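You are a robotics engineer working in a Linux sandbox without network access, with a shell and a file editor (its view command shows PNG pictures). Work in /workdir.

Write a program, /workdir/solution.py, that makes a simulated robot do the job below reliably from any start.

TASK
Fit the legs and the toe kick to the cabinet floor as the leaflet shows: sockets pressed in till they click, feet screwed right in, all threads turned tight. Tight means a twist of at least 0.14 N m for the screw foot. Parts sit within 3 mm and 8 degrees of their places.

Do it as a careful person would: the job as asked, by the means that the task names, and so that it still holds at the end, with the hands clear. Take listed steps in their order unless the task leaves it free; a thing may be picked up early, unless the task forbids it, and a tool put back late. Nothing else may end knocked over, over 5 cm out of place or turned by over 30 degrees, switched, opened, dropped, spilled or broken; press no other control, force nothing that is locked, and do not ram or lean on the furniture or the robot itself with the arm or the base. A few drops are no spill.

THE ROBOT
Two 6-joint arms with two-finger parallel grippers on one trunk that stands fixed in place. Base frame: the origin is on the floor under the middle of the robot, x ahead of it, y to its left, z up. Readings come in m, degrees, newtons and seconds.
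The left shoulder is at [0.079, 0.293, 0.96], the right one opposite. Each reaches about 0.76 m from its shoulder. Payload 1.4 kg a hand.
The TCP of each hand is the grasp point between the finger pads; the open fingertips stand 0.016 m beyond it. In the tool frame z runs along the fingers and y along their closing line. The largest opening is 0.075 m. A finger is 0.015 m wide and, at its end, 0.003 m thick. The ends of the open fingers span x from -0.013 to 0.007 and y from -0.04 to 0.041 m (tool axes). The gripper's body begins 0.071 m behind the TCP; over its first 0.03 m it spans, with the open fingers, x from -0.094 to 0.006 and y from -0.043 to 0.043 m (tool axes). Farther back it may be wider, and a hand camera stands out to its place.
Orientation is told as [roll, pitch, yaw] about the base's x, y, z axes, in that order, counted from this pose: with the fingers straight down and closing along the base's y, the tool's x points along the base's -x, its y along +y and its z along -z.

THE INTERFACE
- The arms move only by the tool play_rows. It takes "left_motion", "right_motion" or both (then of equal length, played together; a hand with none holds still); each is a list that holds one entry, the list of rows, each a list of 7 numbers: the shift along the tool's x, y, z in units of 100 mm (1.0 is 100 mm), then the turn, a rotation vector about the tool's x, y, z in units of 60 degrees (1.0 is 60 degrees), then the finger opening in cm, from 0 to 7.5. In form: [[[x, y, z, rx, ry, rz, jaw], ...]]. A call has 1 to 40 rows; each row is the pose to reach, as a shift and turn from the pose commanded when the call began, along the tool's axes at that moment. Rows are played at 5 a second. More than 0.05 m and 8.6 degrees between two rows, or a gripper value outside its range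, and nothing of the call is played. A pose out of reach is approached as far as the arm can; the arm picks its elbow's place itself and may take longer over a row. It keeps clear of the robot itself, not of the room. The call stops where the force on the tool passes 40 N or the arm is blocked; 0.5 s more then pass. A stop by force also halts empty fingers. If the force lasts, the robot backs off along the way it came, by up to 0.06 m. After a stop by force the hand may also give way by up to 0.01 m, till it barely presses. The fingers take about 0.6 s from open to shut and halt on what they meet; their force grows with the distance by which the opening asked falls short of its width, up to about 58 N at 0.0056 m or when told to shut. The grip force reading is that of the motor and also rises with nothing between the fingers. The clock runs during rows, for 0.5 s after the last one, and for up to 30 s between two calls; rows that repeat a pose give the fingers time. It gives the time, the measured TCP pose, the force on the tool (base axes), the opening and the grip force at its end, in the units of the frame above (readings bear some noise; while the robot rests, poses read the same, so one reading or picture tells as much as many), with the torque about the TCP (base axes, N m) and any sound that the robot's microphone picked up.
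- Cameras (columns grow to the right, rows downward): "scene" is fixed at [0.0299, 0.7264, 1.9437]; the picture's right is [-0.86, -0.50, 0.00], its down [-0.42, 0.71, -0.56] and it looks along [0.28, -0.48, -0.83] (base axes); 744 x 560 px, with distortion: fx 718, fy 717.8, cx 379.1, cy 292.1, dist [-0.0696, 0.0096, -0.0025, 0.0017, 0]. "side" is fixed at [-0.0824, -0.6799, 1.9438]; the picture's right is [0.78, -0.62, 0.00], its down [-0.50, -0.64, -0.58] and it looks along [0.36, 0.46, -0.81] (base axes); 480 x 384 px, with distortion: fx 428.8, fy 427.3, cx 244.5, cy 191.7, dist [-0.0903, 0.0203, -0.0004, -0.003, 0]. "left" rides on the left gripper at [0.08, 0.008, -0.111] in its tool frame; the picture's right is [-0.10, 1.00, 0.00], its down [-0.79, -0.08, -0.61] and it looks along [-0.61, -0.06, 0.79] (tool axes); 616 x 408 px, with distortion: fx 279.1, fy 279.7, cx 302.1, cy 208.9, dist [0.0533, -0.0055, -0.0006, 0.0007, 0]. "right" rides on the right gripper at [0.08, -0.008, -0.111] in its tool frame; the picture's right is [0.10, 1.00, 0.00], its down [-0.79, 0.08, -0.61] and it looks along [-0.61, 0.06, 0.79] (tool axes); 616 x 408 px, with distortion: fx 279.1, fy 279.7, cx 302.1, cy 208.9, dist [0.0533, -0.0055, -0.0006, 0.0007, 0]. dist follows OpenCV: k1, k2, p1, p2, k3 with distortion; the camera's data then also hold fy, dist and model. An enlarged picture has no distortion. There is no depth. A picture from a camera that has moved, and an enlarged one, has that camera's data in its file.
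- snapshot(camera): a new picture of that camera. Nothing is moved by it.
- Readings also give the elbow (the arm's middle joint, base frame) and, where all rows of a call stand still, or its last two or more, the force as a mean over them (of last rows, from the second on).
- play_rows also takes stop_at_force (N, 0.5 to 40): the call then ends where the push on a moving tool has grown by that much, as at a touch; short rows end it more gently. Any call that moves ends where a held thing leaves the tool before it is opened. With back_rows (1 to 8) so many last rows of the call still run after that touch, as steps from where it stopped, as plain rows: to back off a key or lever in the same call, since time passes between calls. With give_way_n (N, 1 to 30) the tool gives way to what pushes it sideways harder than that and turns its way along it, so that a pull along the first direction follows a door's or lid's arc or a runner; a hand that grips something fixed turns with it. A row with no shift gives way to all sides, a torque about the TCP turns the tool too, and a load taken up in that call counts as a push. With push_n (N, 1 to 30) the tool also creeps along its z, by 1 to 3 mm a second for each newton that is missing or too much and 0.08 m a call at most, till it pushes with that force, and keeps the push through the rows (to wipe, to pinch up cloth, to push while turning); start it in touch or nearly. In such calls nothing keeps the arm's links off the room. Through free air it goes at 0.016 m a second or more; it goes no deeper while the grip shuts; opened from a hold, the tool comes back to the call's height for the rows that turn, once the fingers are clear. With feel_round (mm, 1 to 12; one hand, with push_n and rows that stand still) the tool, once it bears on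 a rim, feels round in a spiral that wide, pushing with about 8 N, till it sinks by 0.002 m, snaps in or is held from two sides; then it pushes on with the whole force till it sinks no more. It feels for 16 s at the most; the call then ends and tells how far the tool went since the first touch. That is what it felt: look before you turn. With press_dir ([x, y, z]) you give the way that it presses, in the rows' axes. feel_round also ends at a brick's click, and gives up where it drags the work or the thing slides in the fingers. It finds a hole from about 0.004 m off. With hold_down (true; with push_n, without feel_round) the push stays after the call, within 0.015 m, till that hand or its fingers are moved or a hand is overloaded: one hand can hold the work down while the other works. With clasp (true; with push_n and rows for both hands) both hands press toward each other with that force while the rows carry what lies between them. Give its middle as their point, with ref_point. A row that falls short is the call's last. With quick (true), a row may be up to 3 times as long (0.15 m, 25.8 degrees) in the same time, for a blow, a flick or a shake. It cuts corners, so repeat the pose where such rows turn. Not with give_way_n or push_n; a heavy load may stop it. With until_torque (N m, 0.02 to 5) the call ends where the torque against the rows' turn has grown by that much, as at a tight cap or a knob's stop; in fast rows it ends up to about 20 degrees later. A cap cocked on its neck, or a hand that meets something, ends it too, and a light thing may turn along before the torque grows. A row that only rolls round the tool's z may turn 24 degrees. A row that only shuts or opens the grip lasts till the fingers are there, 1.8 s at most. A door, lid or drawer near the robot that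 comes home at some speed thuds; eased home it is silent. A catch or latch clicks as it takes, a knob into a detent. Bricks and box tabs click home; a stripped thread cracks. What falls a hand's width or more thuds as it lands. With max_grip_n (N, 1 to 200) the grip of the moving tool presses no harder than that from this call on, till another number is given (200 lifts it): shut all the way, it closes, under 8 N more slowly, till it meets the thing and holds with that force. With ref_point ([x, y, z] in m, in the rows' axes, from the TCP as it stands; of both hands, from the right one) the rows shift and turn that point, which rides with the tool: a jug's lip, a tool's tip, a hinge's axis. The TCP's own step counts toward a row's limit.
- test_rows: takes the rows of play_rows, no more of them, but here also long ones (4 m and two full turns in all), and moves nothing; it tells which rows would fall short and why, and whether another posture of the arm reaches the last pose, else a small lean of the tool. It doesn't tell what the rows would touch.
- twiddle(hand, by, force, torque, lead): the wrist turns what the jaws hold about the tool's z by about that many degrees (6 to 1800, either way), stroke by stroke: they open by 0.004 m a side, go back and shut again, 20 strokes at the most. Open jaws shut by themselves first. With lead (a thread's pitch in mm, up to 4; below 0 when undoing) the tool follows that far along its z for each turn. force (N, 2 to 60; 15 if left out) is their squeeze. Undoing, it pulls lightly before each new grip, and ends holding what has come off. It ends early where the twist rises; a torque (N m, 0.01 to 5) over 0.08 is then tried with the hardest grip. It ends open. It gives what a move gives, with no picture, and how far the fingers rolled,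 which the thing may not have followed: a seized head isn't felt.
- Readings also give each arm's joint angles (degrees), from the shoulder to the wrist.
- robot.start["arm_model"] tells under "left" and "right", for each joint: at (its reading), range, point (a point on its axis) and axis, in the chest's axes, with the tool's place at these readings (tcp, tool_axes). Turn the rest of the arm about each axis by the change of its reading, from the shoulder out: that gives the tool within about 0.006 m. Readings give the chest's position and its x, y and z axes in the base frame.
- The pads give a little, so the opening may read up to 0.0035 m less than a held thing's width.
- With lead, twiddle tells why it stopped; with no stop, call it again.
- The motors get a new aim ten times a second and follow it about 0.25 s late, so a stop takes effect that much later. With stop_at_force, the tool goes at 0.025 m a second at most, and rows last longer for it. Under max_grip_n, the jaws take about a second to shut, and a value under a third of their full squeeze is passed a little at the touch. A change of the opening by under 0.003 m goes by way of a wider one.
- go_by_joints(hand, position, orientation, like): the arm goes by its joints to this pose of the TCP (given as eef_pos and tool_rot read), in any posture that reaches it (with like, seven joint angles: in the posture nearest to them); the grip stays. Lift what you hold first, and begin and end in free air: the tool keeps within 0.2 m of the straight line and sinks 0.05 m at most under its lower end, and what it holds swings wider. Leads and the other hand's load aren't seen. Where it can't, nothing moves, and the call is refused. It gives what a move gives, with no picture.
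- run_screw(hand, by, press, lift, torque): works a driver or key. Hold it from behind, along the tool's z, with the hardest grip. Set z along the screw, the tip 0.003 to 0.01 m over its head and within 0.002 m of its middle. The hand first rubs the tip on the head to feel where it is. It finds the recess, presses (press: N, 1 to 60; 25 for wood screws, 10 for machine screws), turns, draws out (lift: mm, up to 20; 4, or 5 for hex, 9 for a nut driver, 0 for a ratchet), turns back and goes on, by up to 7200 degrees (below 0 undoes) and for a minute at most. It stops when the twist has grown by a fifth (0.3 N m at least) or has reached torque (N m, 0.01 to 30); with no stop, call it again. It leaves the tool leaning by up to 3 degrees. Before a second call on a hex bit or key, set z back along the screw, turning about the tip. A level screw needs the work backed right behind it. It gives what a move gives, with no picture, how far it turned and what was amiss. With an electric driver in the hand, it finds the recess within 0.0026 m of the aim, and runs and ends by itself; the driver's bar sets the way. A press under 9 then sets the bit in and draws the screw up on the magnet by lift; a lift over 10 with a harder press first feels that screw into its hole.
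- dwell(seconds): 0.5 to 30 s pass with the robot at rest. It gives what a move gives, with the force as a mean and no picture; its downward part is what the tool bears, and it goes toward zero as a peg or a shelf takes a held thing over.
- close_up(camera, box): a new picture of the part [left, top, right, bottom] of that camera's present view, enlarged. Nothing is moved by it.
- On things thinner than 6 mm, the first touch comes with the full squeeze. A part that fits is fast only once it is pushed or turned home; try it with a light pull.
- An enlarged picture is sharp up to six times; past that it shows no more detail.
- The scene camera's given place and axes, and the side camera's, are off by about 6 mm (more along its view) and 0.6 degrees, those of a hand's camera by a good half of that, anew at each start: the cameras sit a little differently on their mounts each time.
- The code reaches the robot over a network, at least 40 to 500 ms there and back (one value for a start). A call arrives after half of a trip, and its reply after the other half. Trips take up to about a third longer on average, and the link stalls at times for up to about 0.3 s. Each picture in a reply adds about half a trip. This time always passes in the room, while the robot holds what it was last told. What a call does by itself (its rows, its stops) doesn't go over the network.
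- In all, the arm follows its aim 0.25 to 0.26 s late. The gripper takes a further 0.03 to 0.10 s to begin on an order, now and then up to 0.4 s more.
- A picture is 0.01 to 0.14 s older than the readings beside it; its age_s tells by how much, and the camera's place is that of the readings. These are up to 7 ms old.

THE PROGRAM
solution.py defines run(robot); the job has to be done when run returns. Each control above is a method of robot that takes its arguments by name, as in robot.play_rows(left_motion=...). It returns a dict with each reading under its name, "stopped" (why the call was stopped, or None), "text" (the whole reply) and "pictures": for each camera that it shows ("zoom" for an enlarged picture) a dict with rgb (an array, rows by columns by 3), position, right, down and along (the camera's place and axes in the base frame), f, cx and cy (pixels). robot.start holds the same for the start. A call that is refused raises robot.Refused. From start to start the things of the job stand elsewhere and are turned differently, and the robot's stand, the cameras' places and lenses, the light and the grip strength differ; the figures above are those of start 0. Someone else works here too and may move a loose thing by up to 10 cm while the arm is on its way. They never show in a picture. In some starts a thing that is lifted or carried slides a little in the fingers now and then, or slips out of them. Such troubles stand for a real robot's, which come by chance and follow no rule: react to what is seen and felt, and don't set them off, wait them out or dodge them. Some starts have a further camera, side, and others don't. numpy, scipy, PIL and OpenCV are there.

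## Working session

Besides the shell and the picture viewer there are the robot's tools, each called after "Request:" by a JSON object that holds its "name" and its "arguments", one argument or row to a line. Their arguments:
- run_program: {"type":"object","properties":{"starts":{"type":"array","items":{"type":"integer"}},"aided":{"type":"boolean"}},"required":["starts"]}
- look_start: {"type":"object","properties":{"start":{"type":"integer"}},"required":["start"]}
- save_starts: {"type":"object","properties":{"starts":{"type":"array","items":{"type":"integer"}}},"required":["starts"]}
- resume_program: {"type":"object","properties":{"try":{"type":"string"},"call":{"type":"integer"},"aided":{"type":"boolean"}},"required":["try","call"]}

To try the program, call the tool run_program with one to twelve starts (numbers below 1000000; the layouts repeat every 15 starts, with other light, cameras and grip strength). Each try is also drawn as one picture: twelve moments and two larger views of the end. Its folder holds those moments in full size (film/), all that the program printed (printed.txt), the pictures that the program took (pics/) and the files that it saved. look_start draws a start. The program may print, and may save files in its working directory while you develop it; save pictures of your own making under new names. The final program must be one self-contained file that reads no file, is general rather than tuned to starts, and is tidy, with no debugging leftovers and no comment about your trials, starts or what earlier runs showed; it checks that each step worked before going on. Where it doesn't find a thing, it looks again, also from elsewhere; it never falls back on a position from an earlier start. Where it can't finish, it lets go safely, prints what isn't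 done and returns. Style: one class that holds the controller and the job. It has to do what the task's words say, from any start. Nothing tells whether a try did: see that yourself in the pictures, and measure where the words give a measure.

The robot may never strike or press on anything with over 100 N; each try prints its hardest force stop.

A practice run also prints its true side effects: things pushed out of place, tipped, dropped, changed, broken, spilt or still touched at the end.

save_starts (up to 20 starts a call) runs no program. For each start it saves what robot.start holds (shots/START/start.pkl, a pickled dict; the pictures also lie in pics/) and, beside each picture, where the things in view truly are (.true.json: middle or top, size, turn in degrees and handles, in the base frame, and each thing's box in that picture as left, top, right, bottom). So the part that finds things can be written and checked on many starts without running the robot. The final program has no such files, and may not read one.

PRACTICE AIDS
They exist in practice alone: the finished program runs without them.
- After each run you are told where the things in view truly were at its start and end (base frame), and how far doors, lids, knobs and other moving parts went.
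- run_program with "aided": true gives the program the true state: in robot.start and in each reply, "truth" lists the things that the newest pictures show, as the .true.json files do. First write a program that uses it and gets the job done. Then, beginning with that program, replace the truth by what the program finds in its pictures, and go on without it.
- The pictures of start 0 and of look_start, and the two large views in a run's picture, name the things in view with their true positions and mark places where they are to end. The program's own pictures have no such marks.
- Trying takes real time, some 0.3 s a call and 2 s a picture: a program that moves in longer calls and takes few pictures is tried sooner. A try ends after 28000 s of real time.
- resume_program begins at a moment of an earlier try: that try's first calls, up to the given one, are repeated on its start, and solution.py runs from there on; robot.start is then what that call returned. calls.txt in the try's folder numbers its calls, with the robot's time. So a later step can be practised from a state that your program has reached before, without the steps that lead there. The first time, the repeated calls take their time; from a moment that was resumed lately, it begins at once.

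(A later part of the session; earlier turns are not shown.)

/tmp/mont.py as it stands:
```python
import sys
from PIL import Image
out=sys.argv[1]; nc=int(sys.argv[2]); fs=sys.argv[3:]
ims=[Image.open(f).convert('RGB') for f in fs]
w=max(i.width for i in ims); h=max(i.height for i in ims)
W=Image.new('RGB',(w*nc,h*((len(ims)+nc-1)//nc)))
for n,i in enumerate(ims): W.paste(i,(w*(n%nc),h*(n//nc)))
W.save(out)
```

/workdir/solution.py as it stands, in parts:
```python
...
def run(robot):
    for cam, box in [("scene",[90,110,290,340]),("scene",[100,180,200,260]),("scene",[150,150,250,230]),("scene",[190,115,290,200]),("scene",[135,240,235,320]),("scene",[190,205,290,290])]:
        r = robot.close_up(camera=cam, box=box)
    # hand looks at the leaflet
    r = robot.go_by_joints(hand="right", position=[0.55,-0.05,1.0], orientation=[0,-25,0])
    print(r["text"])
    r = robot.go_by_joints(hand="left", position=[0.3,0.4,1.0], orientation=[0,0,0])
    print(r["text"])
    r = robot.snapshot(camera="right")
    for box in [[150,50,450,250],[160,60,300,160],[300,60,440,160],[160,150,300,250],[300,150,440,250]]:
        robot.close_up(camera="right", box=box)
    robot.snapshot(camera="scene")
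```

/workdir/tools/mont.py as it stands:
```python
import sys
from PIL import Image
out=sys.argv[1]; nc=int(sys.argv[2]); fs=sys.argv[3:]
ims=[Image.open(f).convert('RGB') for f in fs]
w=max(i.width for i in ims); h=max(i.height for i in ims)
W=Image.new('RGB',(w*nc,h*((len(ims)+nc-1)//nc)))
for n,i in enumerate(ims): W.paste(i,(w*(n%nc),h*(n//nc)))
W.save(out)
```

View /tmp/a.png

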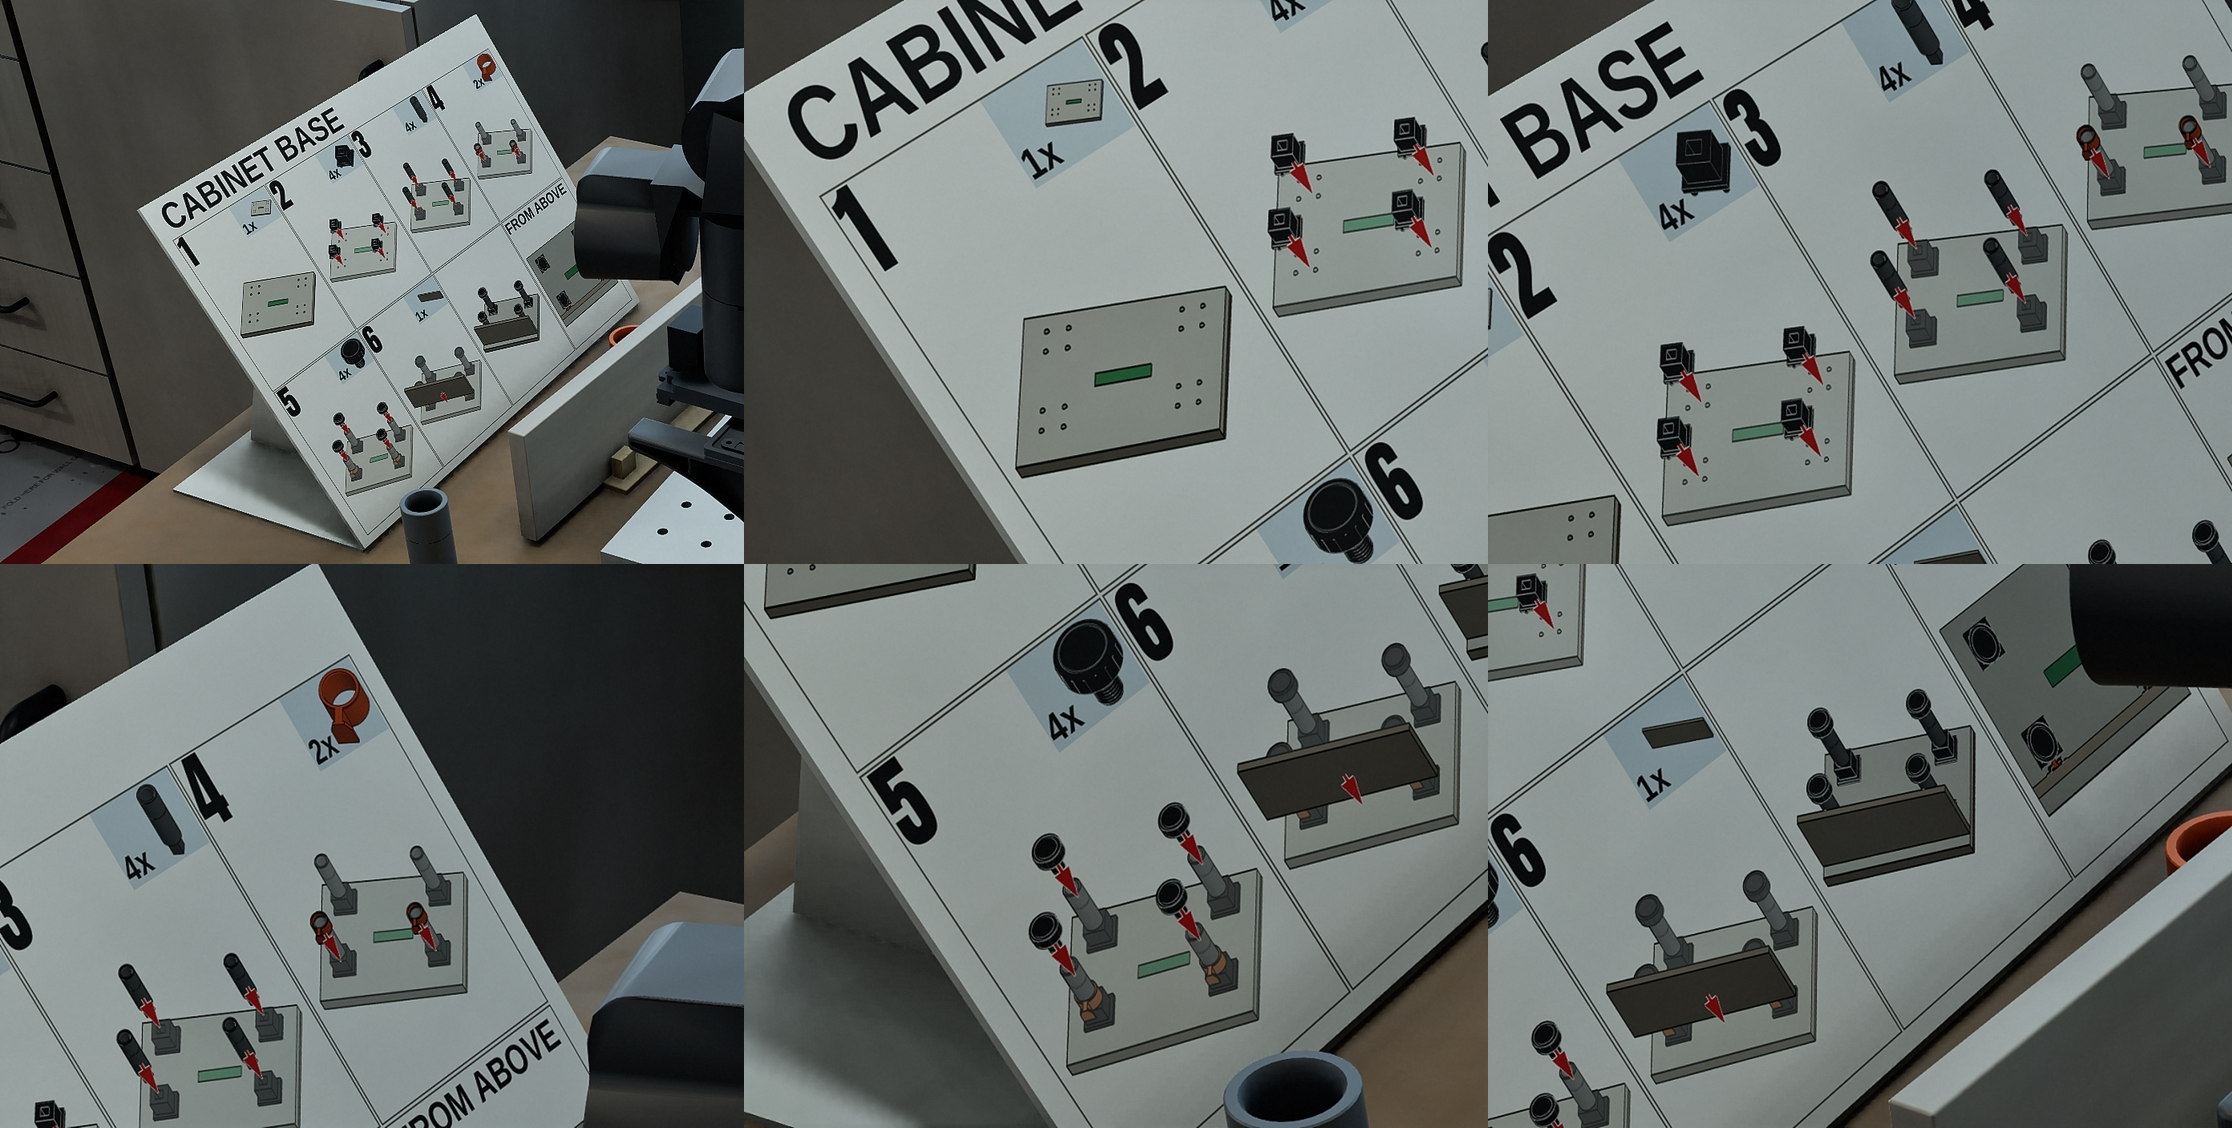

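```bash
cd /workdir; cat > tools/cam.py <<'EOF'
import numpy as np, cv2, json
from PIL import Image
def load(path):
    d=json.load(open(path.replace('.png','.json')))
    d={k:(np.array(v,float) if isinstance(v,list) else v) for k,v in d.items()}
    d['rgb']=np.array(Image.open(path).convert('RGB'))
    return d
def project(p,P):
    P=np.asarray(P,float)
    R=np.array([p['right'],p['down'],p['along']])
    c=(P-p['position'])@R.T
    x=c[...,0]/c[...,2]; y=c[...,1]/c[...,2]
    if p.get('dist') is not None:
        k1,k2,p1,p2,k3=p['dist']; r2=x*x+y*y
        g=1+k1*r2+k2*r2*r2+k3*r2**3
        x,y=x*g+2*p1*x*y+p2*(r2+2*x*x), y*g+p1*(r2+2*y*y)+2*p2*x*y
    return np.stack([p['f']*x+p['cx'],p.get('fy',p['f'])*y+p['cy']],-1)
def ortho(p,z,x0,x1,y0,y1,res):
    xs=np.arange(x1,x0,-res); ys=np.arange(y1,y0,-res)
    X,Y=np.meshgrid(xs,ys,indexing='ij')
    uv=project(p,np.stack([X,Y,np.full_like(X,z)],-1)).astype(np.float32)
    return cv2.remap(p['rgb'],uv[...,0],uv[...,1],cv2.INTER_LINEAR)
def backproj(p,uv,z):
    uv=np.atleast_2d(np.asarray(uv,float))
    K=np.array([[p['f'],0,p['cx']],[0,p.get('fy',p['f']),p['cy']],[0,0,1]])
    n=cv2.undistortPoints(uv[:,None,:],K,np.array(p['dist']) if p.get('dist') is not None else None)[:,0]
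    d=np.c_[n,np.ones(len(n))]@np.array([p['right'],p['down'],p['along']])
    return p['position']+d*((z-p['position'][2])/d[:,2])[:,None]
EOF
python3 - <<'EOF'
import sys; sys.path.insert(0,'tools')
from cam import *
import pickle
ims=[]
for i in range(15):
    s=pickle.load(open(f'shots/{i}/start.pkl','rb'))
    for c in s['pictures']:
        p=s['pictures'][c]
        if c in('scene','side','left'): print(i,c,p['position'].round(2),p['rgb'].shape,p['f'],p['model'],end=' | ')
    print()
    im=ortho(s['pictures']['scene'],0.758,-0.1,0.95,-0.9,0.65,0.0025).copy()
    for x in np.arange(0,0.95,0.1):
        cv2.line(im,(0,int((0.95-x)/0.0025)),(im.shape[1],int((0.95-x)/0.0025)),(0,255,0),1)
    for y in np.arange(-0.9,0.65,0.1):
        cv2.line(im,(int((0.65-y)/0.0025),0),(int((0.65-y)/0.0025),im.shape[0]),(0,255,0) if abs(y)>0.01 else (255,0,0),1)
    for sy in(0.3,-0.3):
        cv2.circle(im,(int((0.65-sy)/0.0025),int((0.95-0.06)/0.0025)),int(0.5/0.0025),(255,255,0),1)
    cv2.putText(im,str(i),(5,30),0,1,(255,255,0),2)
    ims.append(im)
ims.append(ims[0]*0)
Image.fromarray(np.vstack([np.hstack(ims[r*3:r*3+3]) for r in range(5)])).save('/tmp/a.png')
EOF
```

```text
0 scene [0.03 0.73 1.94] (560, 744, 3) 718.0 radial | 0 left [0.27 0.19 1.07] (408, 616, 3) 279.1 radial | 0 side [-0.08 -0.68  1.94] (384, 480, 3) 428.8 radial | 
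1 scene [-0.23  0.92  2.24] (560, 744, 3) 724.0 radial | 1 left [0.22 0.16 1.09] (408, 616, 3) 279.1 radial | 1 side [0.03 0.5  1.68] (384, 480, 3) 381.2 radial | 
2 scene [-0.22  0.82  2.24] (560, 744, 3) 724.0 radial | 2 left [0.23 0.12 1.07] (408, 616, 3) 279.1 radial | 2 side [0.87 0.22 1.68] (384, 480, 3) 375.4 radial | 
3 scene [ 0.93 -0.41  1.59] (560, 744, 3) 529.8 radial | 3 left [0.3  0.25 1.07] (408, 616, 3) 279.1 radial | 3 side [-0.28  1.01  2.12] (384, 480, 3) 470.6 radial | 
4 scene [ 0.34 -0.76  1.6 ] (560, 744, 3) 497.3 radial | 4 left [0.21 0.17 1.1 ] (408, 616, 3) 279.1 radial | 4 side [-0.07  0.69  1.89] (384, 480, 3) 470.6 radial | 
5 scene [0.16 0.49 1.72] (560, 744, 3) 517.7 radial | 5 left [0.27 0.2  1.07] (408, 616, 3) 279.1 radial | 5 side [0.8  0.88 2.32] (384, 480, 3) 470.6 radial | 
6 scene [ 0.   -0.72  1.98] (560, 744, 3) 689.7 radial | 6 left [0.24 0.35 1.11] (408, 616, 3) 279.1 radial | 6 side [ 0.86 -0.49  1.62] (384, 480, 3) 307.4 radial | 
7 scene [ 0.14 -1.14  1.48] (560, 744, 3) 487.7 radial | 7 left [0.19 0.01 1.07] (408, 616, 3) 279.1 radial | 7 side [0.61 0.62 1.79] (384, 480, 3) 470.6 radial | 
8 scene [-0.03  1.14  1.57] (560, 744, 3) 724.0 radial | 8 left [0.25 0.39 1.07] (408, 616, 3) 279.1 radial | 8 side [0.98 0.66 1.44] (384, 480, 3) 351.0 radial | 
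9 scene [-0.07 -0.89  1.91] (560, 744, 3) 663.0 radial | 9 left [0.23 0.14 1.09] (408, 616, 3) 279.1 radial | 9 side [ 1.04 -0.42  1.64] (384, 480, 3) 319.5 radial | 
10 scene [ 0.76 -0.76  1.4 ] (560, 744, 3) 541.0 radial | 10 left [0.21 0.16 1.11] (408, 616, 3) 279.1 radial | 10 side [0.04 0.49 1.68] (384, 480, 3) 353.3 radial | 
11 scene [ 0.21 -0.7   1.61] (560, 744, 3) 475.9 radial | 11 left [0.3  0.23 1.07] (408, 616, 3) 279.1 radial | 11 side [0.8  0.52 1.61] (384, 480, 3) 364.0 radial | 
12 scene [0.05 0.69 1.94] (560, 744, 3) 724.0 radial | 12 left [0.27 0.18 1.07] (408, 616, 3) 279.1 radial | 12 side [ 0.89 -0.91  1.94] (384, 480, 3) 403.2 radial | 
13 scene [ 0.68 -0.69  1.52] (560, 744, 3) 521.7 radial | 13 left [0.26 0.32 1.07] (408, 616, 3) 279.1 radial | 13 side [0.3  0.83 1.37] (384, 480, 3) 373.4 radial | 
14 scene [0.   0.78 1.95] (560, 744, 3) 724.0 radial | 14 left [0.24 0.24 1.07] (408, 616, 3) 279.1 radial | 14 side [ 0.2  -0.64  1.69] (384, 480, 3) 309.1 radial | 
```

View /tmp/a.png

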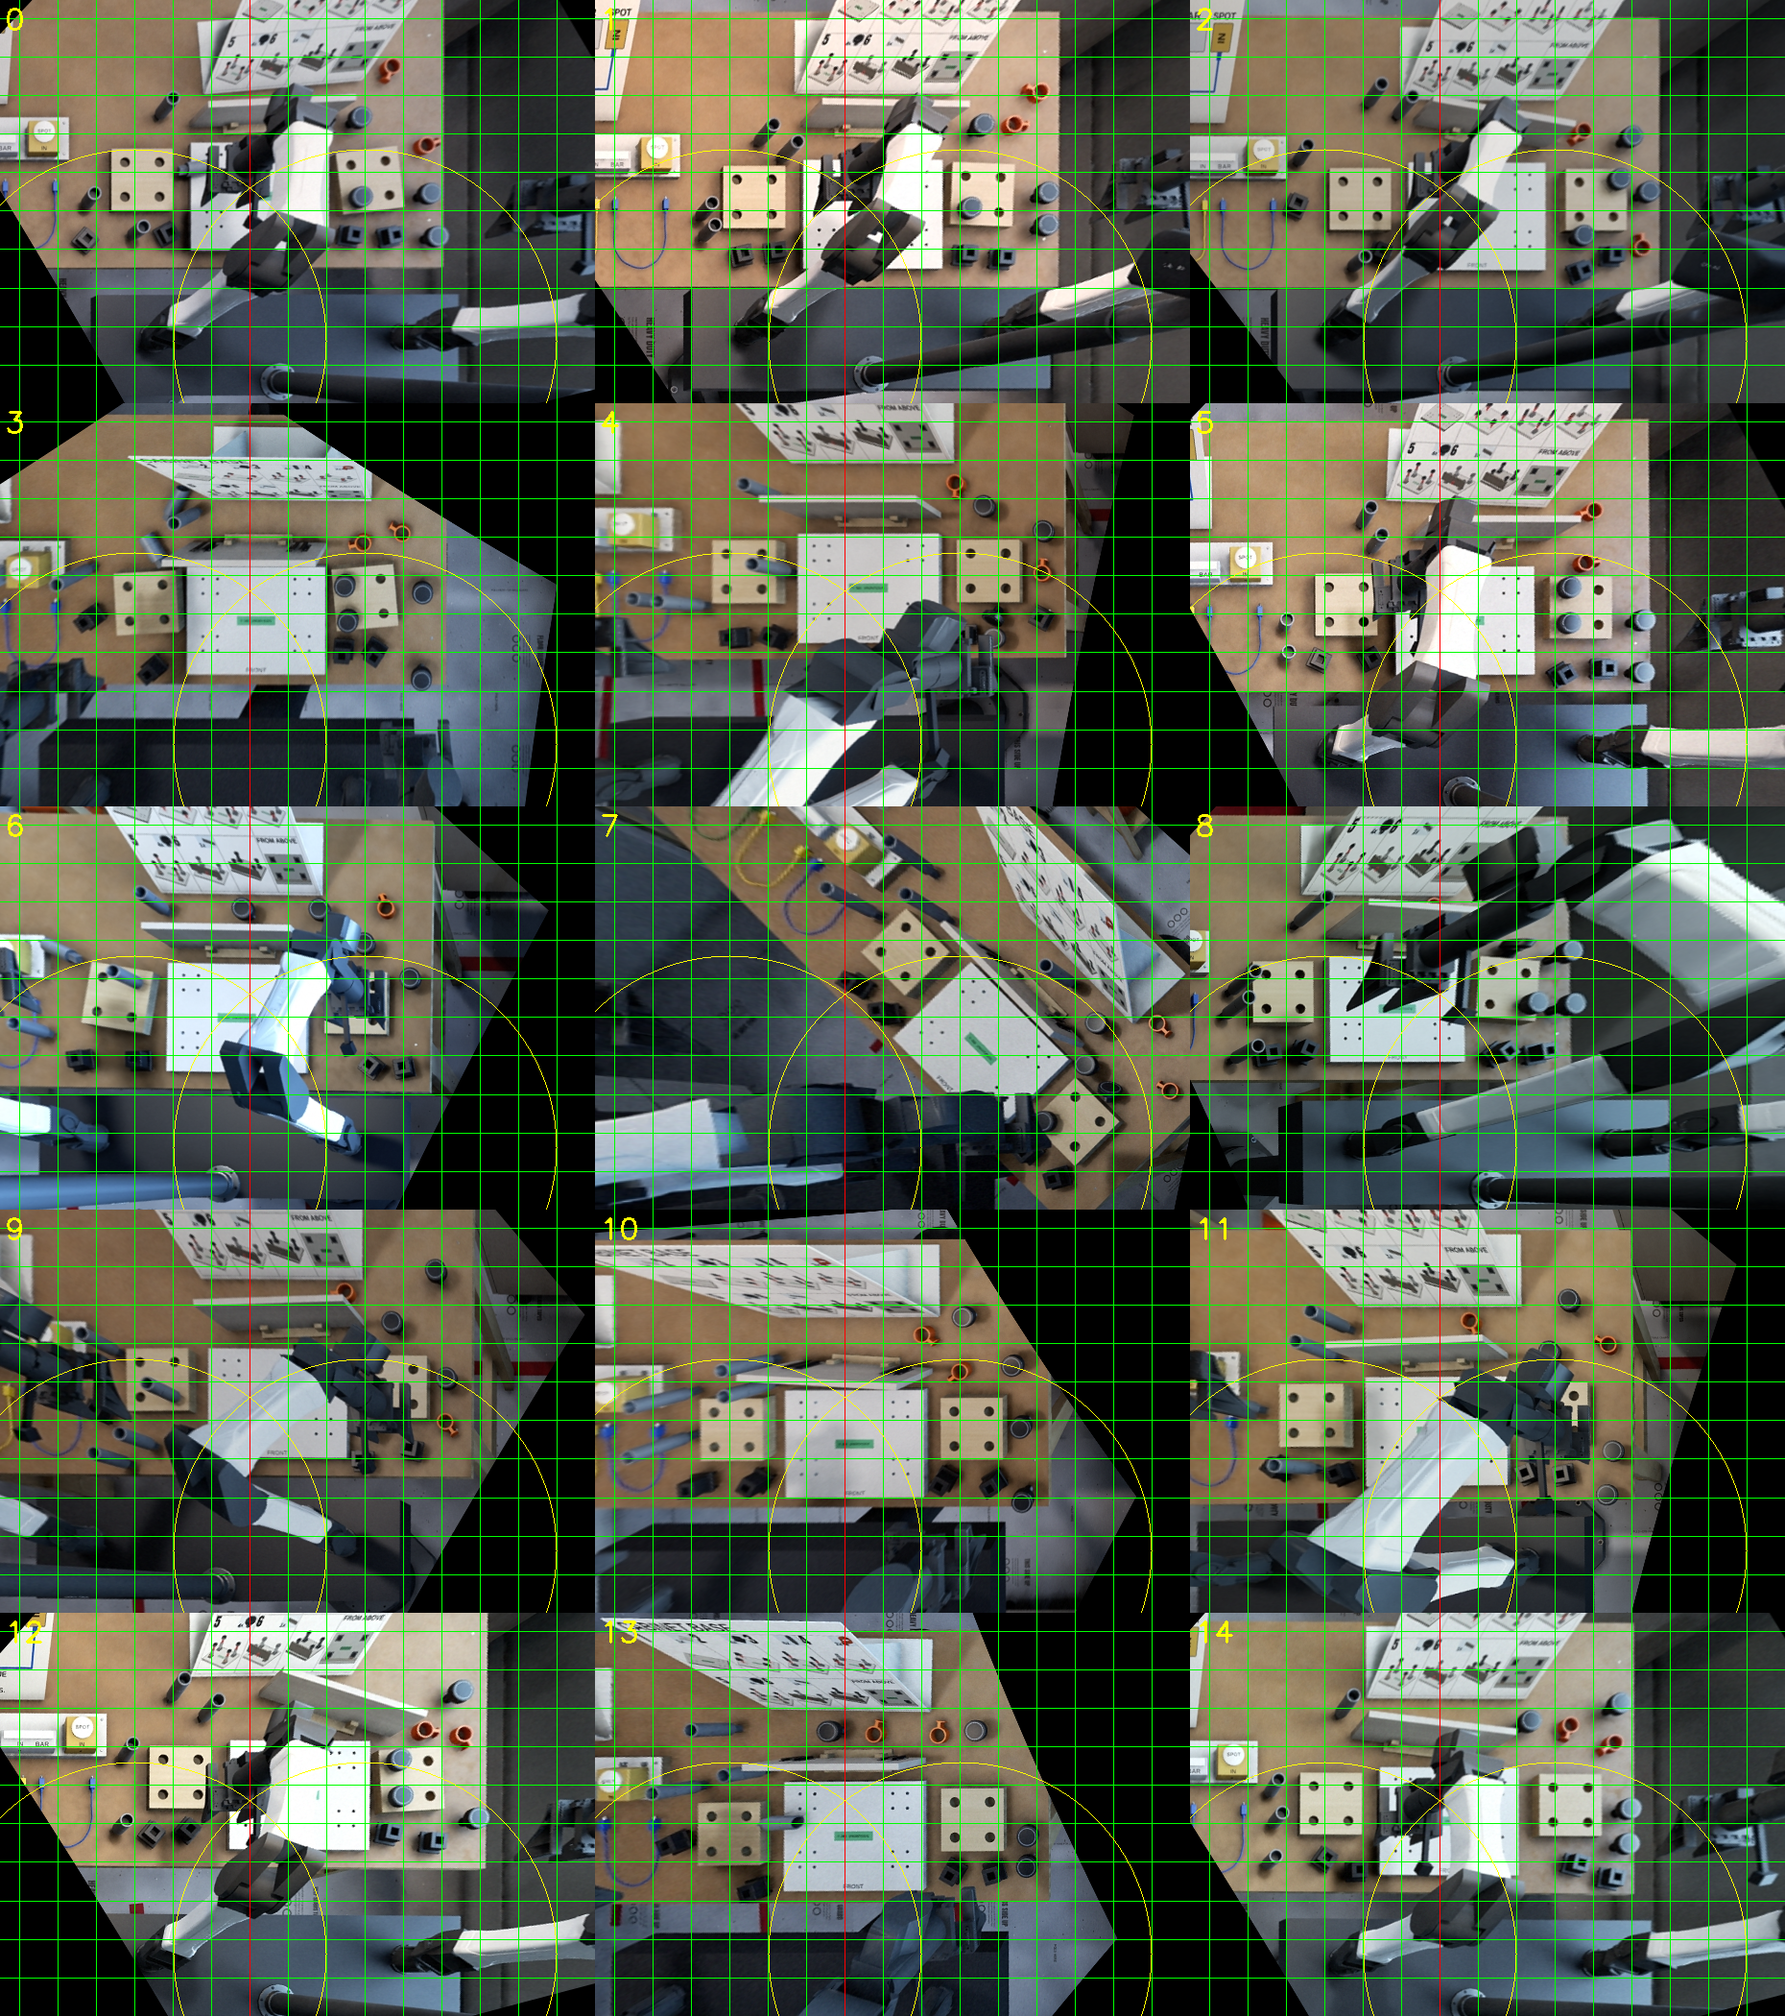

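```bash
cd /workdir; cat > solution.py <<'EOF'
import numpy as np
def project(p,P):
    R=np.array([p['right'],p['down'],p['along']]); c=(np.asarray(P)-p['position'])@R.T
    x=c[0]/c[2]; y=c[1]/c[2]; k1,k2,p1,p2,k3=p['dist']; r2=x*x+y*y; g=1+k1*r2+k2*r2*r2
    return np.array([p['f']*x*g+p['cx'],p['fy']*y*g+p['cy']]), c[2]
def run(robot):
    print(robot.start["truth"] if not isinstance(robot.start["truth"],list) else robot.start["truth"][:3])
    tr=robot.start["truth"]
    n=0
    for t in tr:
        pts=[]
        if t['name']=='toe kick':
            a=np.radians(t['yaw']); d=np.array([np.cos(a),np.sin(a),0])
            pts=[np.array(t['centre'])+s*d for s in (-0.12,0,0.12)]
        elif t['tilt']>10 or t['name'] in('toe kick clip',): pts=[t['centre']]
        elif t['name']=='leg socket' : pts=[t['centre']]
        for P in pts:
            for cam in ('scene','side'):
                p=robot.start['pictures'][cam]; H,W=p['rgb'].shape[:2]
                uv,z=project(p,P); w=W/12; h=H/12
                if w<uv[0]<W-w and h<uv[1]<H-h:
                    robot.close_up(camera=cam,box=[int(uv[0]-w),int(uv[1]-h),int(uv[0]+w),int(uv[1]+h)]); n+=1
                    print(n,t['name'],cam,P,t['tilt'],t['yaw'])
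EOF
```

```text
(no output)
```

Request:
{"name": "run_program", "arguments": {
  "starts": [3,7,8],
  "aided": true
}}

```text
start 3: the program ran to its end; ended at 2 s after 22 calls; force stops 0; side effects: none; picture: runs/004_start3/film.png
truly, at the start (base frame, m): leg tube middle [0.688, 0.192, 0.757], turned -117.0 degrees; leg tube middle [0.663, 0.142, 0.785], turned 146.0 degrees; leg tube middle [0.516, 0.421, 0.785], turned -70.0 degrees; leg tube middle [0.565, 0.246, 0.757], turned 120.0 degrees; toe kick clip middle [0.583, -0.291, 0.749], turned -165.0 degrees; toe kick clip middle [0.615, -0.394, 0.749], turned 148.0 degrees; toe kick middle [0.579, -0.02, 0.796], turned -90.0 degrees; leg socket middle [0.304, -0.248, 0.758], turned 86.0 degrees; screw foot middle [0.398, -0.264, 0.767], turned -85.0 degrees; leg socket middle [0.255, 0.25, 0.758], turned 41.0 degrees; screw foot middle [0.246, -0.452, 0.761], turned 72.0 degrees; leg socket middle [0.3, -0.329, 0.758], turned -124.0 degrees; screw foot middle [0.488, -0.256, 0.767], turned -85.0 degrees; leg socket middle [0.389, 0.412, 0.758], turned 126.0 degrees; screw foot middle [0.467, -0.454, 0.761], turned 0.0 degrees; holder block middle [0.433, 0.262, 0.752], turned -87.0 degrees
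truly, at the end (base frame, m): leg tube middle [0.688, 0.192, 0.757], turned -117.0 degrees; leg tube middle [0.663, 0.142, 0.785], turned 146.0 degrees; leg tube middle [0.516, 0.421, 0.785], turned -70.0 degrees; leg tube middle [0.565, 0.246, 0.757], turned 120.0 degrees; toe kick clip middle [0.583, -0.291, 0.749], turned -165.0 degrees; toe kick clip middle [0.615, -0.394, 0.749], turned 148.0 degrees; toe kick middle [0.579, -0.02, 0.796], turned -90.0 degrees; leg socket middle [0.304, -0.248, 0.758], turned 86.0 degrees; screw foot middle [0.398, -0.264, 0.767], turned -85.0 degrees; leg socket middle [0.255, 0.25, 0.758], turned 41.0 degrees; screw foot middle [0.246, -0.452, 0.761], turned 72.0 degrees; leg socket middle [0.3, -0.329, 0.758], turned -124.0 degrees; screw foot middle [0.488, -0.256, 0.767], turned -85.0 degrees; leg socket middle [0.389, 0.412, 0.758], turned 126.0 degrees; screw foot middle [0.467, -0.454, 0.761], turned 0.0 degrees; holder block middle [0.433, 0.262, 0.752], turned -87.0 degrees
[{'name': 'leg tube', 'centre': [0.688, 0.192, 0.757], 'size': [0.034, 0.034, 0.091], 'yaw': -117.0, 'tilt': 90, 'foot_top_z': [0.736, 0.778]}, {'name': 'leg tube', 'centre': [0.663, 0.142, 0.785], 'size': [0.034, 0.034, 0.091], 'yaw': 146.0, 'tilt': 0, 'foot_top_z': [0.74, 0.831]}, {'name': 'leg tube', 'centre': [0.516, 0.421, 0.785], 'size': [0.034, 0.034, 0.091], 'yaw': -70.0, 'tilt': 0, 'foot_top_z': [0.74, 0.831]}]
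1 leg tube scene [0.688, 0.192, 0.757] 90 -117.0
2 leg tube side [0.688, 0.192, 0.757] 90 -117.0
3 leg tube scene [0.565, 0.246, 0.757] 89 120.0
4 leg tube side [0.565, 0.246, 0.757] 89 120.0
5 toe kick clip scene [0.583, -0.291, 0.749] 0 -165.0
6 toe kick clip side [0.583, -0.291, 0.749] 0 -165.0
7 toe kick clip scene [0.615, -0.394, 0.749] 0 148.0
8 toe kick clip side [0.615, -0.394, 0.749] 0 148.0
9 toe kick scene [0.579 0.1   0.796] 0 -90.0
10 toe kick side [0.579 0.1   0.796] 0 -90.0
11 toe kick scene [ 0.579 -0.02   0.796] 0 -90.0
12 toe kick side [ 0.579 -0.02   0.796] 0 -90.0
13 toe kick scene [ 0.579 -0.14   0.796] 0 -90.0
14 toe kick side [ 0.579 -0.14   0.796] 0 -90.0
15 leg socket scene [0.304, -0.248, 0.758] 0 86.0
16 leg socket side [0.304, -0.248, 0.758] 0 86.0
17 leg socket scene [0.255, 0.25, 0.758] 0 41.0
18 leg socket side [0.255, 0.25, 0.758] 0 41.0
19 leg socket scene [0.3, -0.329, 0.758] 0 -124.0
20 leg socket side [0.3, -0.329, 0.758] 0 -124.0
21 leg socket scene [0.389, 0.412, 0.758] 0 126.0
22 leg socket side [0.389, 0.412, 0.758] 0 126.0

start 7: the program ran to its end; ended at 14 s after 20 calls; force stops 0; side effects: none; picture: runs/004_start7/film.png
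truly, at the start (base frame, m): leg tube middle [0.685, -0.07, 0.785], turned 36.0 degrees; leg tube middle [0.672, -0.255, 0.785], turned 32.0 degrees; leg tube middle [0.797, -0.215, 0.785], turned 32.0 degrees; leg tube middle [0.502, -0.583, 0.785], turned -59.0 degrees; toe kick clip middle [0.221, -0.837, 0.749], turned 150.0 degrees; toe kick clip middle [0.387, -0.816, 0.749], turned -46.0 degrees; toe kick middle [0.468, -0.487, 0.796], turned -136.0 degrees; leg socket middle [0.061, -0.481, 0.758], turned -138.0 degrees; screw foot middle [0.138, -0.541, 0.767], turned -135.0 degrees; leg socket middle [0.42, -0.11, 0.758], turned -81.0 degrees; screw foot middle [0.209, -0.689, 0.759], turned 85.0 degrees; leg socket middle [-0.007, -0.556, 0.758], turned 106.0 degrees; screw foot middle [0.387, -0.666, 0.761], turned 21.0 degrees; leg socket middle [0.494, -0.034, 0.758], turned -34.0 degrees; screw foot middle [0.281, -0.64, 0.761], turned -21.0 degrees; holder block middle [0.138, -0.605, 0.752], turned -135.0 degrees
truly, at the end (base frame, m): leg tube middle [0.685, -0.07, 0.785], turned 36.0 degrees; leg tube middle [0.672, -0.255, 0.785], turned 32.0 degrees; leg tube middle [0.797, -0.215, 0.785], turned 32.0 degrees; leg tube middle [0.502, -0.583, 0.785], turned -59.0 degrees; toe kick clip middle [0.221, -0.837, 0.749], turned 150.0 degrees; toe kick clip middle [0.387, -0.816, 0.749], turned -46.0 degrees; toe kick middle [0.468, -0.487, 0.796], turned -136.0 degrees; leg socket middle [0.061, -0.481, 0.758], turned -138.0 degrees; screw foot middle [0.138, -0.541, 0.767], turned -135.0 degrees; leg socket middle [0.42, -0.11, 0.758], turned -81.0 degrees; screw foot middle [0.209, -0.689, 0.759], turned 85.0 degrees; leg socket middle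 [-0.007, -0.556, 0.758], turned 106.0 degrees; screw foot middle [0.387, -0.666, 0.761], turned 21.0 degrees; leg socket middle [0.494, -0.034, 0.758], turned -34.0 degrees; screw foot middle [0.281, -0.64, 0.761], turned -21.0 degrees; holder block middle [0.138, -0.605, 0.752], turned -135.0 degrees
[{'name': 'leg tube', 'centre': [0.685, -0.07, 0.785], 'size': [0.034, 0.034, 0.091], 'yaw': 36.0, 'tilt': 0, 'foot_top_z': [0.74, 0.831]}, {'name': 'leg tube', 'centre': [0.672, -0.255, 0.785], 'size': [0.034, 0.034, 0.091], 'yaw': 32.0, 'tilt': 0, 'foot_top_z': [0.74, 0.831]}, {'name': 'leg tube', 'centre': [0.797, -0.215, 0.785], 'size': [0.034, 0.034, 0.091], 'yaw': 32.0, 'tilt': 0, 'foot_top_z': [0.74, 0.831]}]
1 toe kick clip scene [0.221, -0.837, 0.749] 0 150.0
2 toe kick clip side [0.221, -0.837, 0.749] 0 150.0
3 toe kick clip scene [0.387, -0.816, 0.749] 0 -46.0
4 toe kick clip side [0.387, -0.816, 0.749] 0 -46.0
5 toe kick scene [ 0.55432078 -0.403641    0.796     ] 0 -136.0
6 toe kick side [ 0.55432078 -0.403641    0.796     ] 0 -136.0
7 toe kick scene [ 0.468 -0.487  0.796] 0 -136.0
8 toe kick side [ 0.468 -0.487  0.796] 0 -136.0
9 toe kick scene [ 0.38167922 -0.570359    0.796     ] 0 -136.0
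10 toe kick side [ 0.38167922 -0.570359    0.796     ] 0 -136.0
11 leg socket scene [0.061, -0.481, 0.758] 0 -138.0
12 leg socket side [0.061, -0.481, 0.758] 0 -138.0
13 leg socket scene [0.42, -0.11, 0.758] 0 -81.0
14 leg socket side [0.42, -0.11, 0.758] 0 -81.0
15 screw foot scene [0.209, -0.689, 0.759] 60 85.0
16 screw foot side [0.209, -0.689, 0.759] 60 85.0
17 leg socket scene [-0.007, -0.556, 0.758] 0 106.0
18 leg socket side [-0.007, -0.556, 0.758] 0 106.0
19 leg socket scene [0.494, -0.034, 0.758] 0 -34.0
20 leg socket side [0.494, -0.034, 0.758] 0 -34.0

start 8: the program ran to its end; ended at 2 s after 20 calls; force stops 0; side effects: none; picture: runs/004_start8/film.png
truly, at the start (base frame, m): leg tube middle [0.485, 0.517, 0.785], turned -68.0 degrees; leg tube middle [0.304, 0.512, 0.785], turned 38.0 degrees; leg tube middle [0.666, 0.34, 0.785], turned 170.0 degrees; leg tube middle [0.421, 0.533, 0.785], turned 103.0 degrees; toe kick clip middle [0.709, -0.015, 0.749], turned 179.0 degrees; toe kick clip middle [0.702, -0.199, 0.749], turned -177.0 degrees; toe kick middle [0.631, 0.078, 0.796], turned -94.0 degrees; leg socket middle [0.313, -0.192, 0.758], turned 38.0 degrees; screw foot middle [0.572, -0.353, 0.761], turned 37.0 degrees; leg socket middle [0.32, 0.331, 0.758], turned -113.0 degrees; screw foot middle [0.435, -0.25, 0.767], turned -95.0 degrees; leg socket middle [0.314, -0.299, 0.758], turned -171.0 degrees; screw foot middle [0.588, -0.228, 0.759], turned -125.0 degrees; leg socket middle [0.312, 0.427, 0.758], turned -82.0 degrees; screw foot middle [0.434, -0.357, 0.761], turned 178.0 degrees; holder block middle [0.475, 0.39, 0.752], turned -90.0 degrees
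truly, at the end (base frame, m): leg tube middle [0.485, 0.517, 0.785], turned -68.0 degrees; leg tube middle [0.304, 0.512, 0.785], turned 38.0 degrees; leg tube middle [0.666, 0.34, 0.785], turned 170.0 degrees; leg tube middle [0.421, 0.533, 0.785], turned 103.0 degrees; toe kick clip middle [0.709, -0.015, 0.749], turned 179.0 degrees; toe kick clip middle [0.702, -0.199, 0.749], turned -177.0 degrees; toe kick middle [0.631, 0.078, 0.796], turned -94.0 degrees; leg socket middle [0.313, -0.192, 0.758], turned 38.0 degrees; screw foot middle [0.572, -0.353, 0.761], turned 37.0 degrees; leg socket middle [0.32, 0.331, 0.758], turned -113.0 degrees; screw foot middle [0.435, -0.25, 0.767], turned -95.0 degrees; leg socket middle [0.314, -0.299, 0.758], turned -171.0 degrees; screw foot middle [0.588, -0.228, 0.759], turned -125.0 degrees; leg socket middle [0.312, 0.427, 0.758], turned -82.0 degrees; screw foot middle [0.434, -0.357, 0.761], turned 178.0 degrees; holder block middle [0.475, 0.39, 0.752], turned -90.0 degrees
[{'name': 'leg tube', 'centre': [0.485, 0.517, 0.785], 'size': [0.034, 0.034, 0.091], 'yaw': -68.0, 'tilt': 0, 'foot_top_z': [0.74, 0.831]}, {'name': 'leg tube', 'centre': [0.304, 0.512, 0.785], 'size': [0.034, 0.034, 0.091], 'yaw': 38.0, 'tilt': 0, 'foot_top_z': [0.74, 0.831]}, {'name': 'leg tube', 'centre': [0.666, 0.34, 0.785], 'size': [0.034, 0.034, 0.091], 'yaw': 170.0, 'tilt': 0, 'foot_top_z': [0.74, 0.831]}]
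1 toe kick clip scene [0.709, -0.015, 0.749] 0 179.0
2 toe kick clip side [0.709, -0.015, 0.749] 0 179.0
3 toe kick clip scene [0.702, -0.199, 0.749] 0 -177.0
4 toe kick clip side [0.702, -0.199, 0.749] 0 -177.0
5 toe kick scene [0.63937078 0.19770769 0.796     ] 0 -94.0
6 toe kick side [0.63937078 0.19770769 0.796     ] 0 -94.0
7 toe kick scene [0.631 0.078 0.796] 0 -94.0
8 toe kick side [0.631 0.078 0.796] 0 -94.0
9 toe kick scene [ 0.62262922 -0.04170769  0.796     ] 0 -94.0
10 toe kick side [ 0.62262922 -0.04170769  0.796     ] 0 -94.0
11 leg socket scene [0.313, -0.192, 0.758] 0 38.0
12 leg socket side [0.313, -0.192, 0.758] 0 38.0
13 leg socket scene [0.32, 0.331, 0.758] 0 -113.0
14 leg socket side [0.32, 0.331, 0.758] 0 -113.0
15 leg socket scene [0.314, -0.299, 0.758] 0 -171.0
16 leg socket side [0.314, -0.299, 0.758] 0 -171.0
17 screw foot scene [0.588, -0.228, 0.759] 60 -125.0
18 screw foot side [0.588, -0.228, 0.759] 60 -125.0
19 leg socket scene [0.312, 0.427, 0.758] 0 -82.0
20 leg socket side [0.312, 0.427, 0.758] 0 -82.0
```

```bash
cd /workdir; python3 tools/mont.py /tmp/a.png 3 runs/004_start3/pics/00{1,3,7,9}_zoom.png runs/004_start3/pics/01{1,3,7}_zoom.png runs/004_start7/pics/0{01,15}_zoom.png
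```

```text
(no output)
```

View /tmp/a.png

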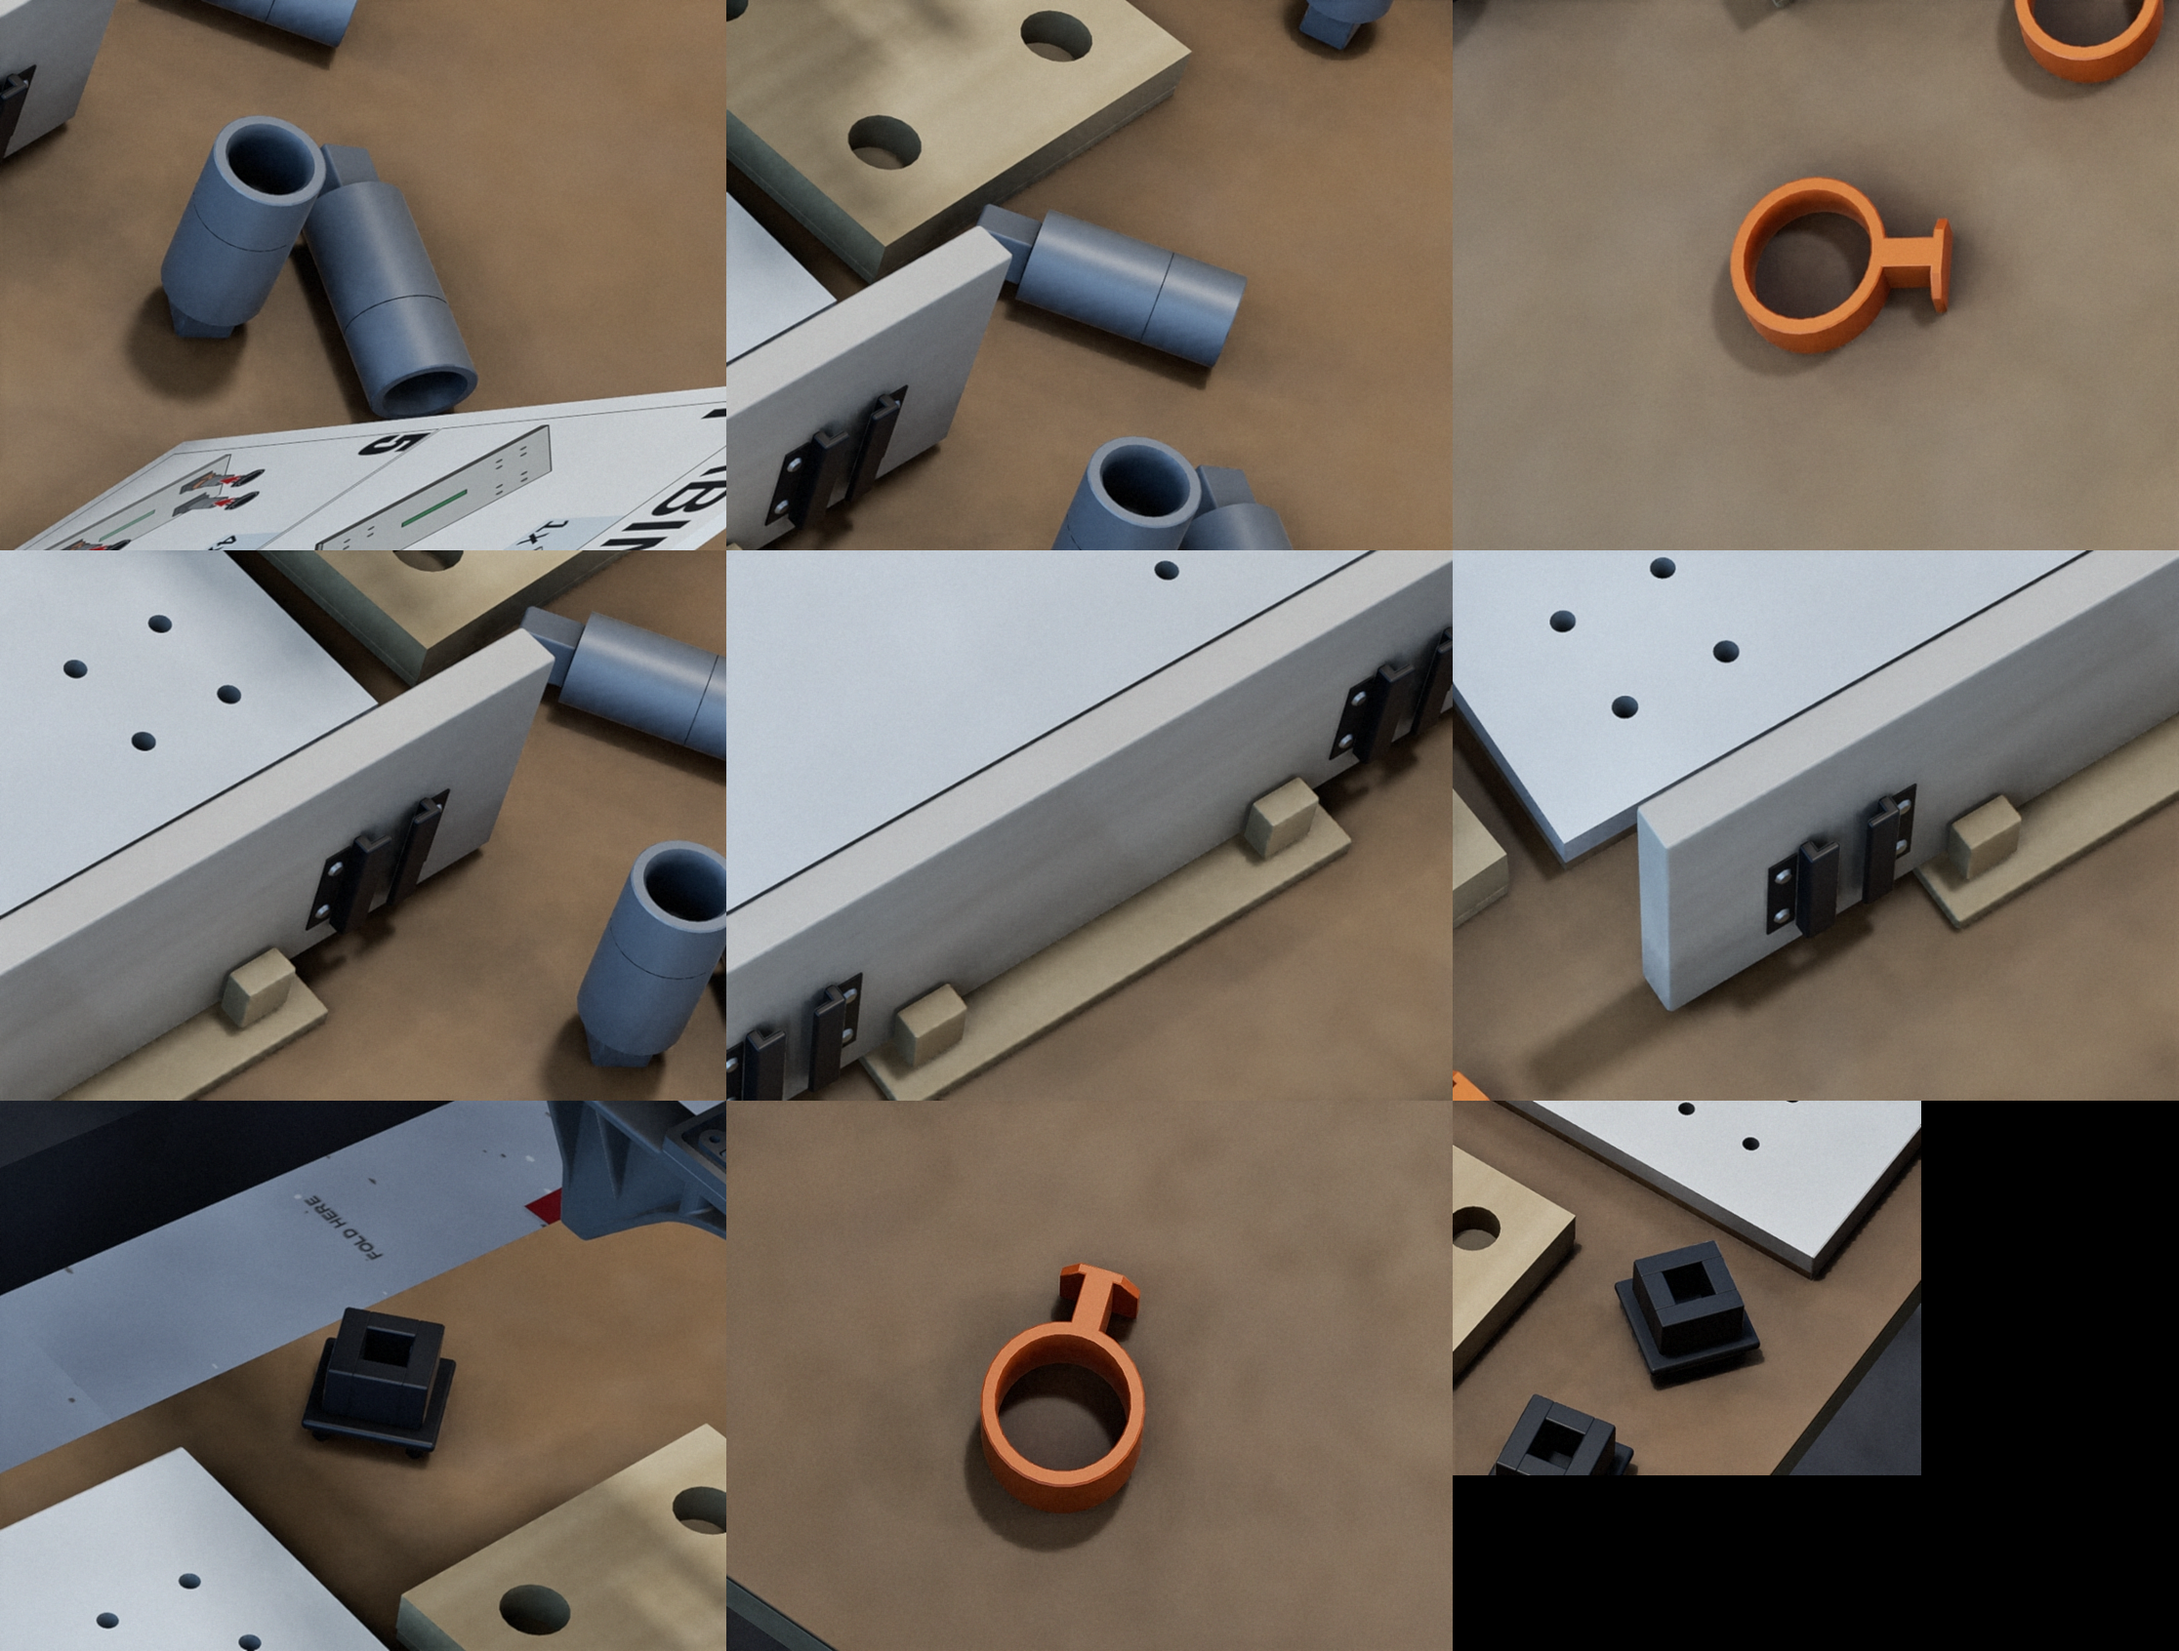

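```bash
cd /workdir; sed -n 2,30p runs/004_start7/printed.txt | cut -c1-30 | head -3; ls runs/004_start7/pics | tr '\n' ' ' | cut -c1-300; python3 - <<'EOF'
from PIL import Image
fs=['runs/004_start7/pics/016_zoom.png','runs/004_start8/pics/017_zoom.png','runs/004_start8/pics/018_zoom.png','runs/004_start8/pics/019_zoom.png','runs/004_start7/pics/010_zoom.png','runs/004_start8/pics/006_zoom.png','runs/004_start8/pics/004_zoom.png','runs/004_start8/pics/013_zoom.png']
W=Image.new('RGB',(2000,1000))
for n,f in enumerate(fs):
    i=Image.open(f); w,h=i.size; s=h*0.35
    W.paste(i.crop((w/2-s,h/2-s,w/2+s,h/2+s)).resize((500,500),Image.LANCZOS).point(lambda v:255*(v/255)**0.7),(500*(n%4),500*(n//4)))
W.save('/tmp/a.png')
EOF
```

```text
1 toe kick clip scene [0.221, 
2 toe kick clip side [0.221, -
3 toe kick clip scene [0.387, 
000_left.json 000_left.png 000_right.json 000_right.png 000_scene.json 000_scene.png 000_side.json 000_side.png 001_zoom.json 001_zoom.png 002_zoom.json 002_zoom.png 003_zoom.json 003_zoom.png 004_zoom.json 004_zoom.png 005_zoom.json 005_zoom.png 006_zoom.json 006_zoom.png 007_zoom.json 007_zoom.png
```

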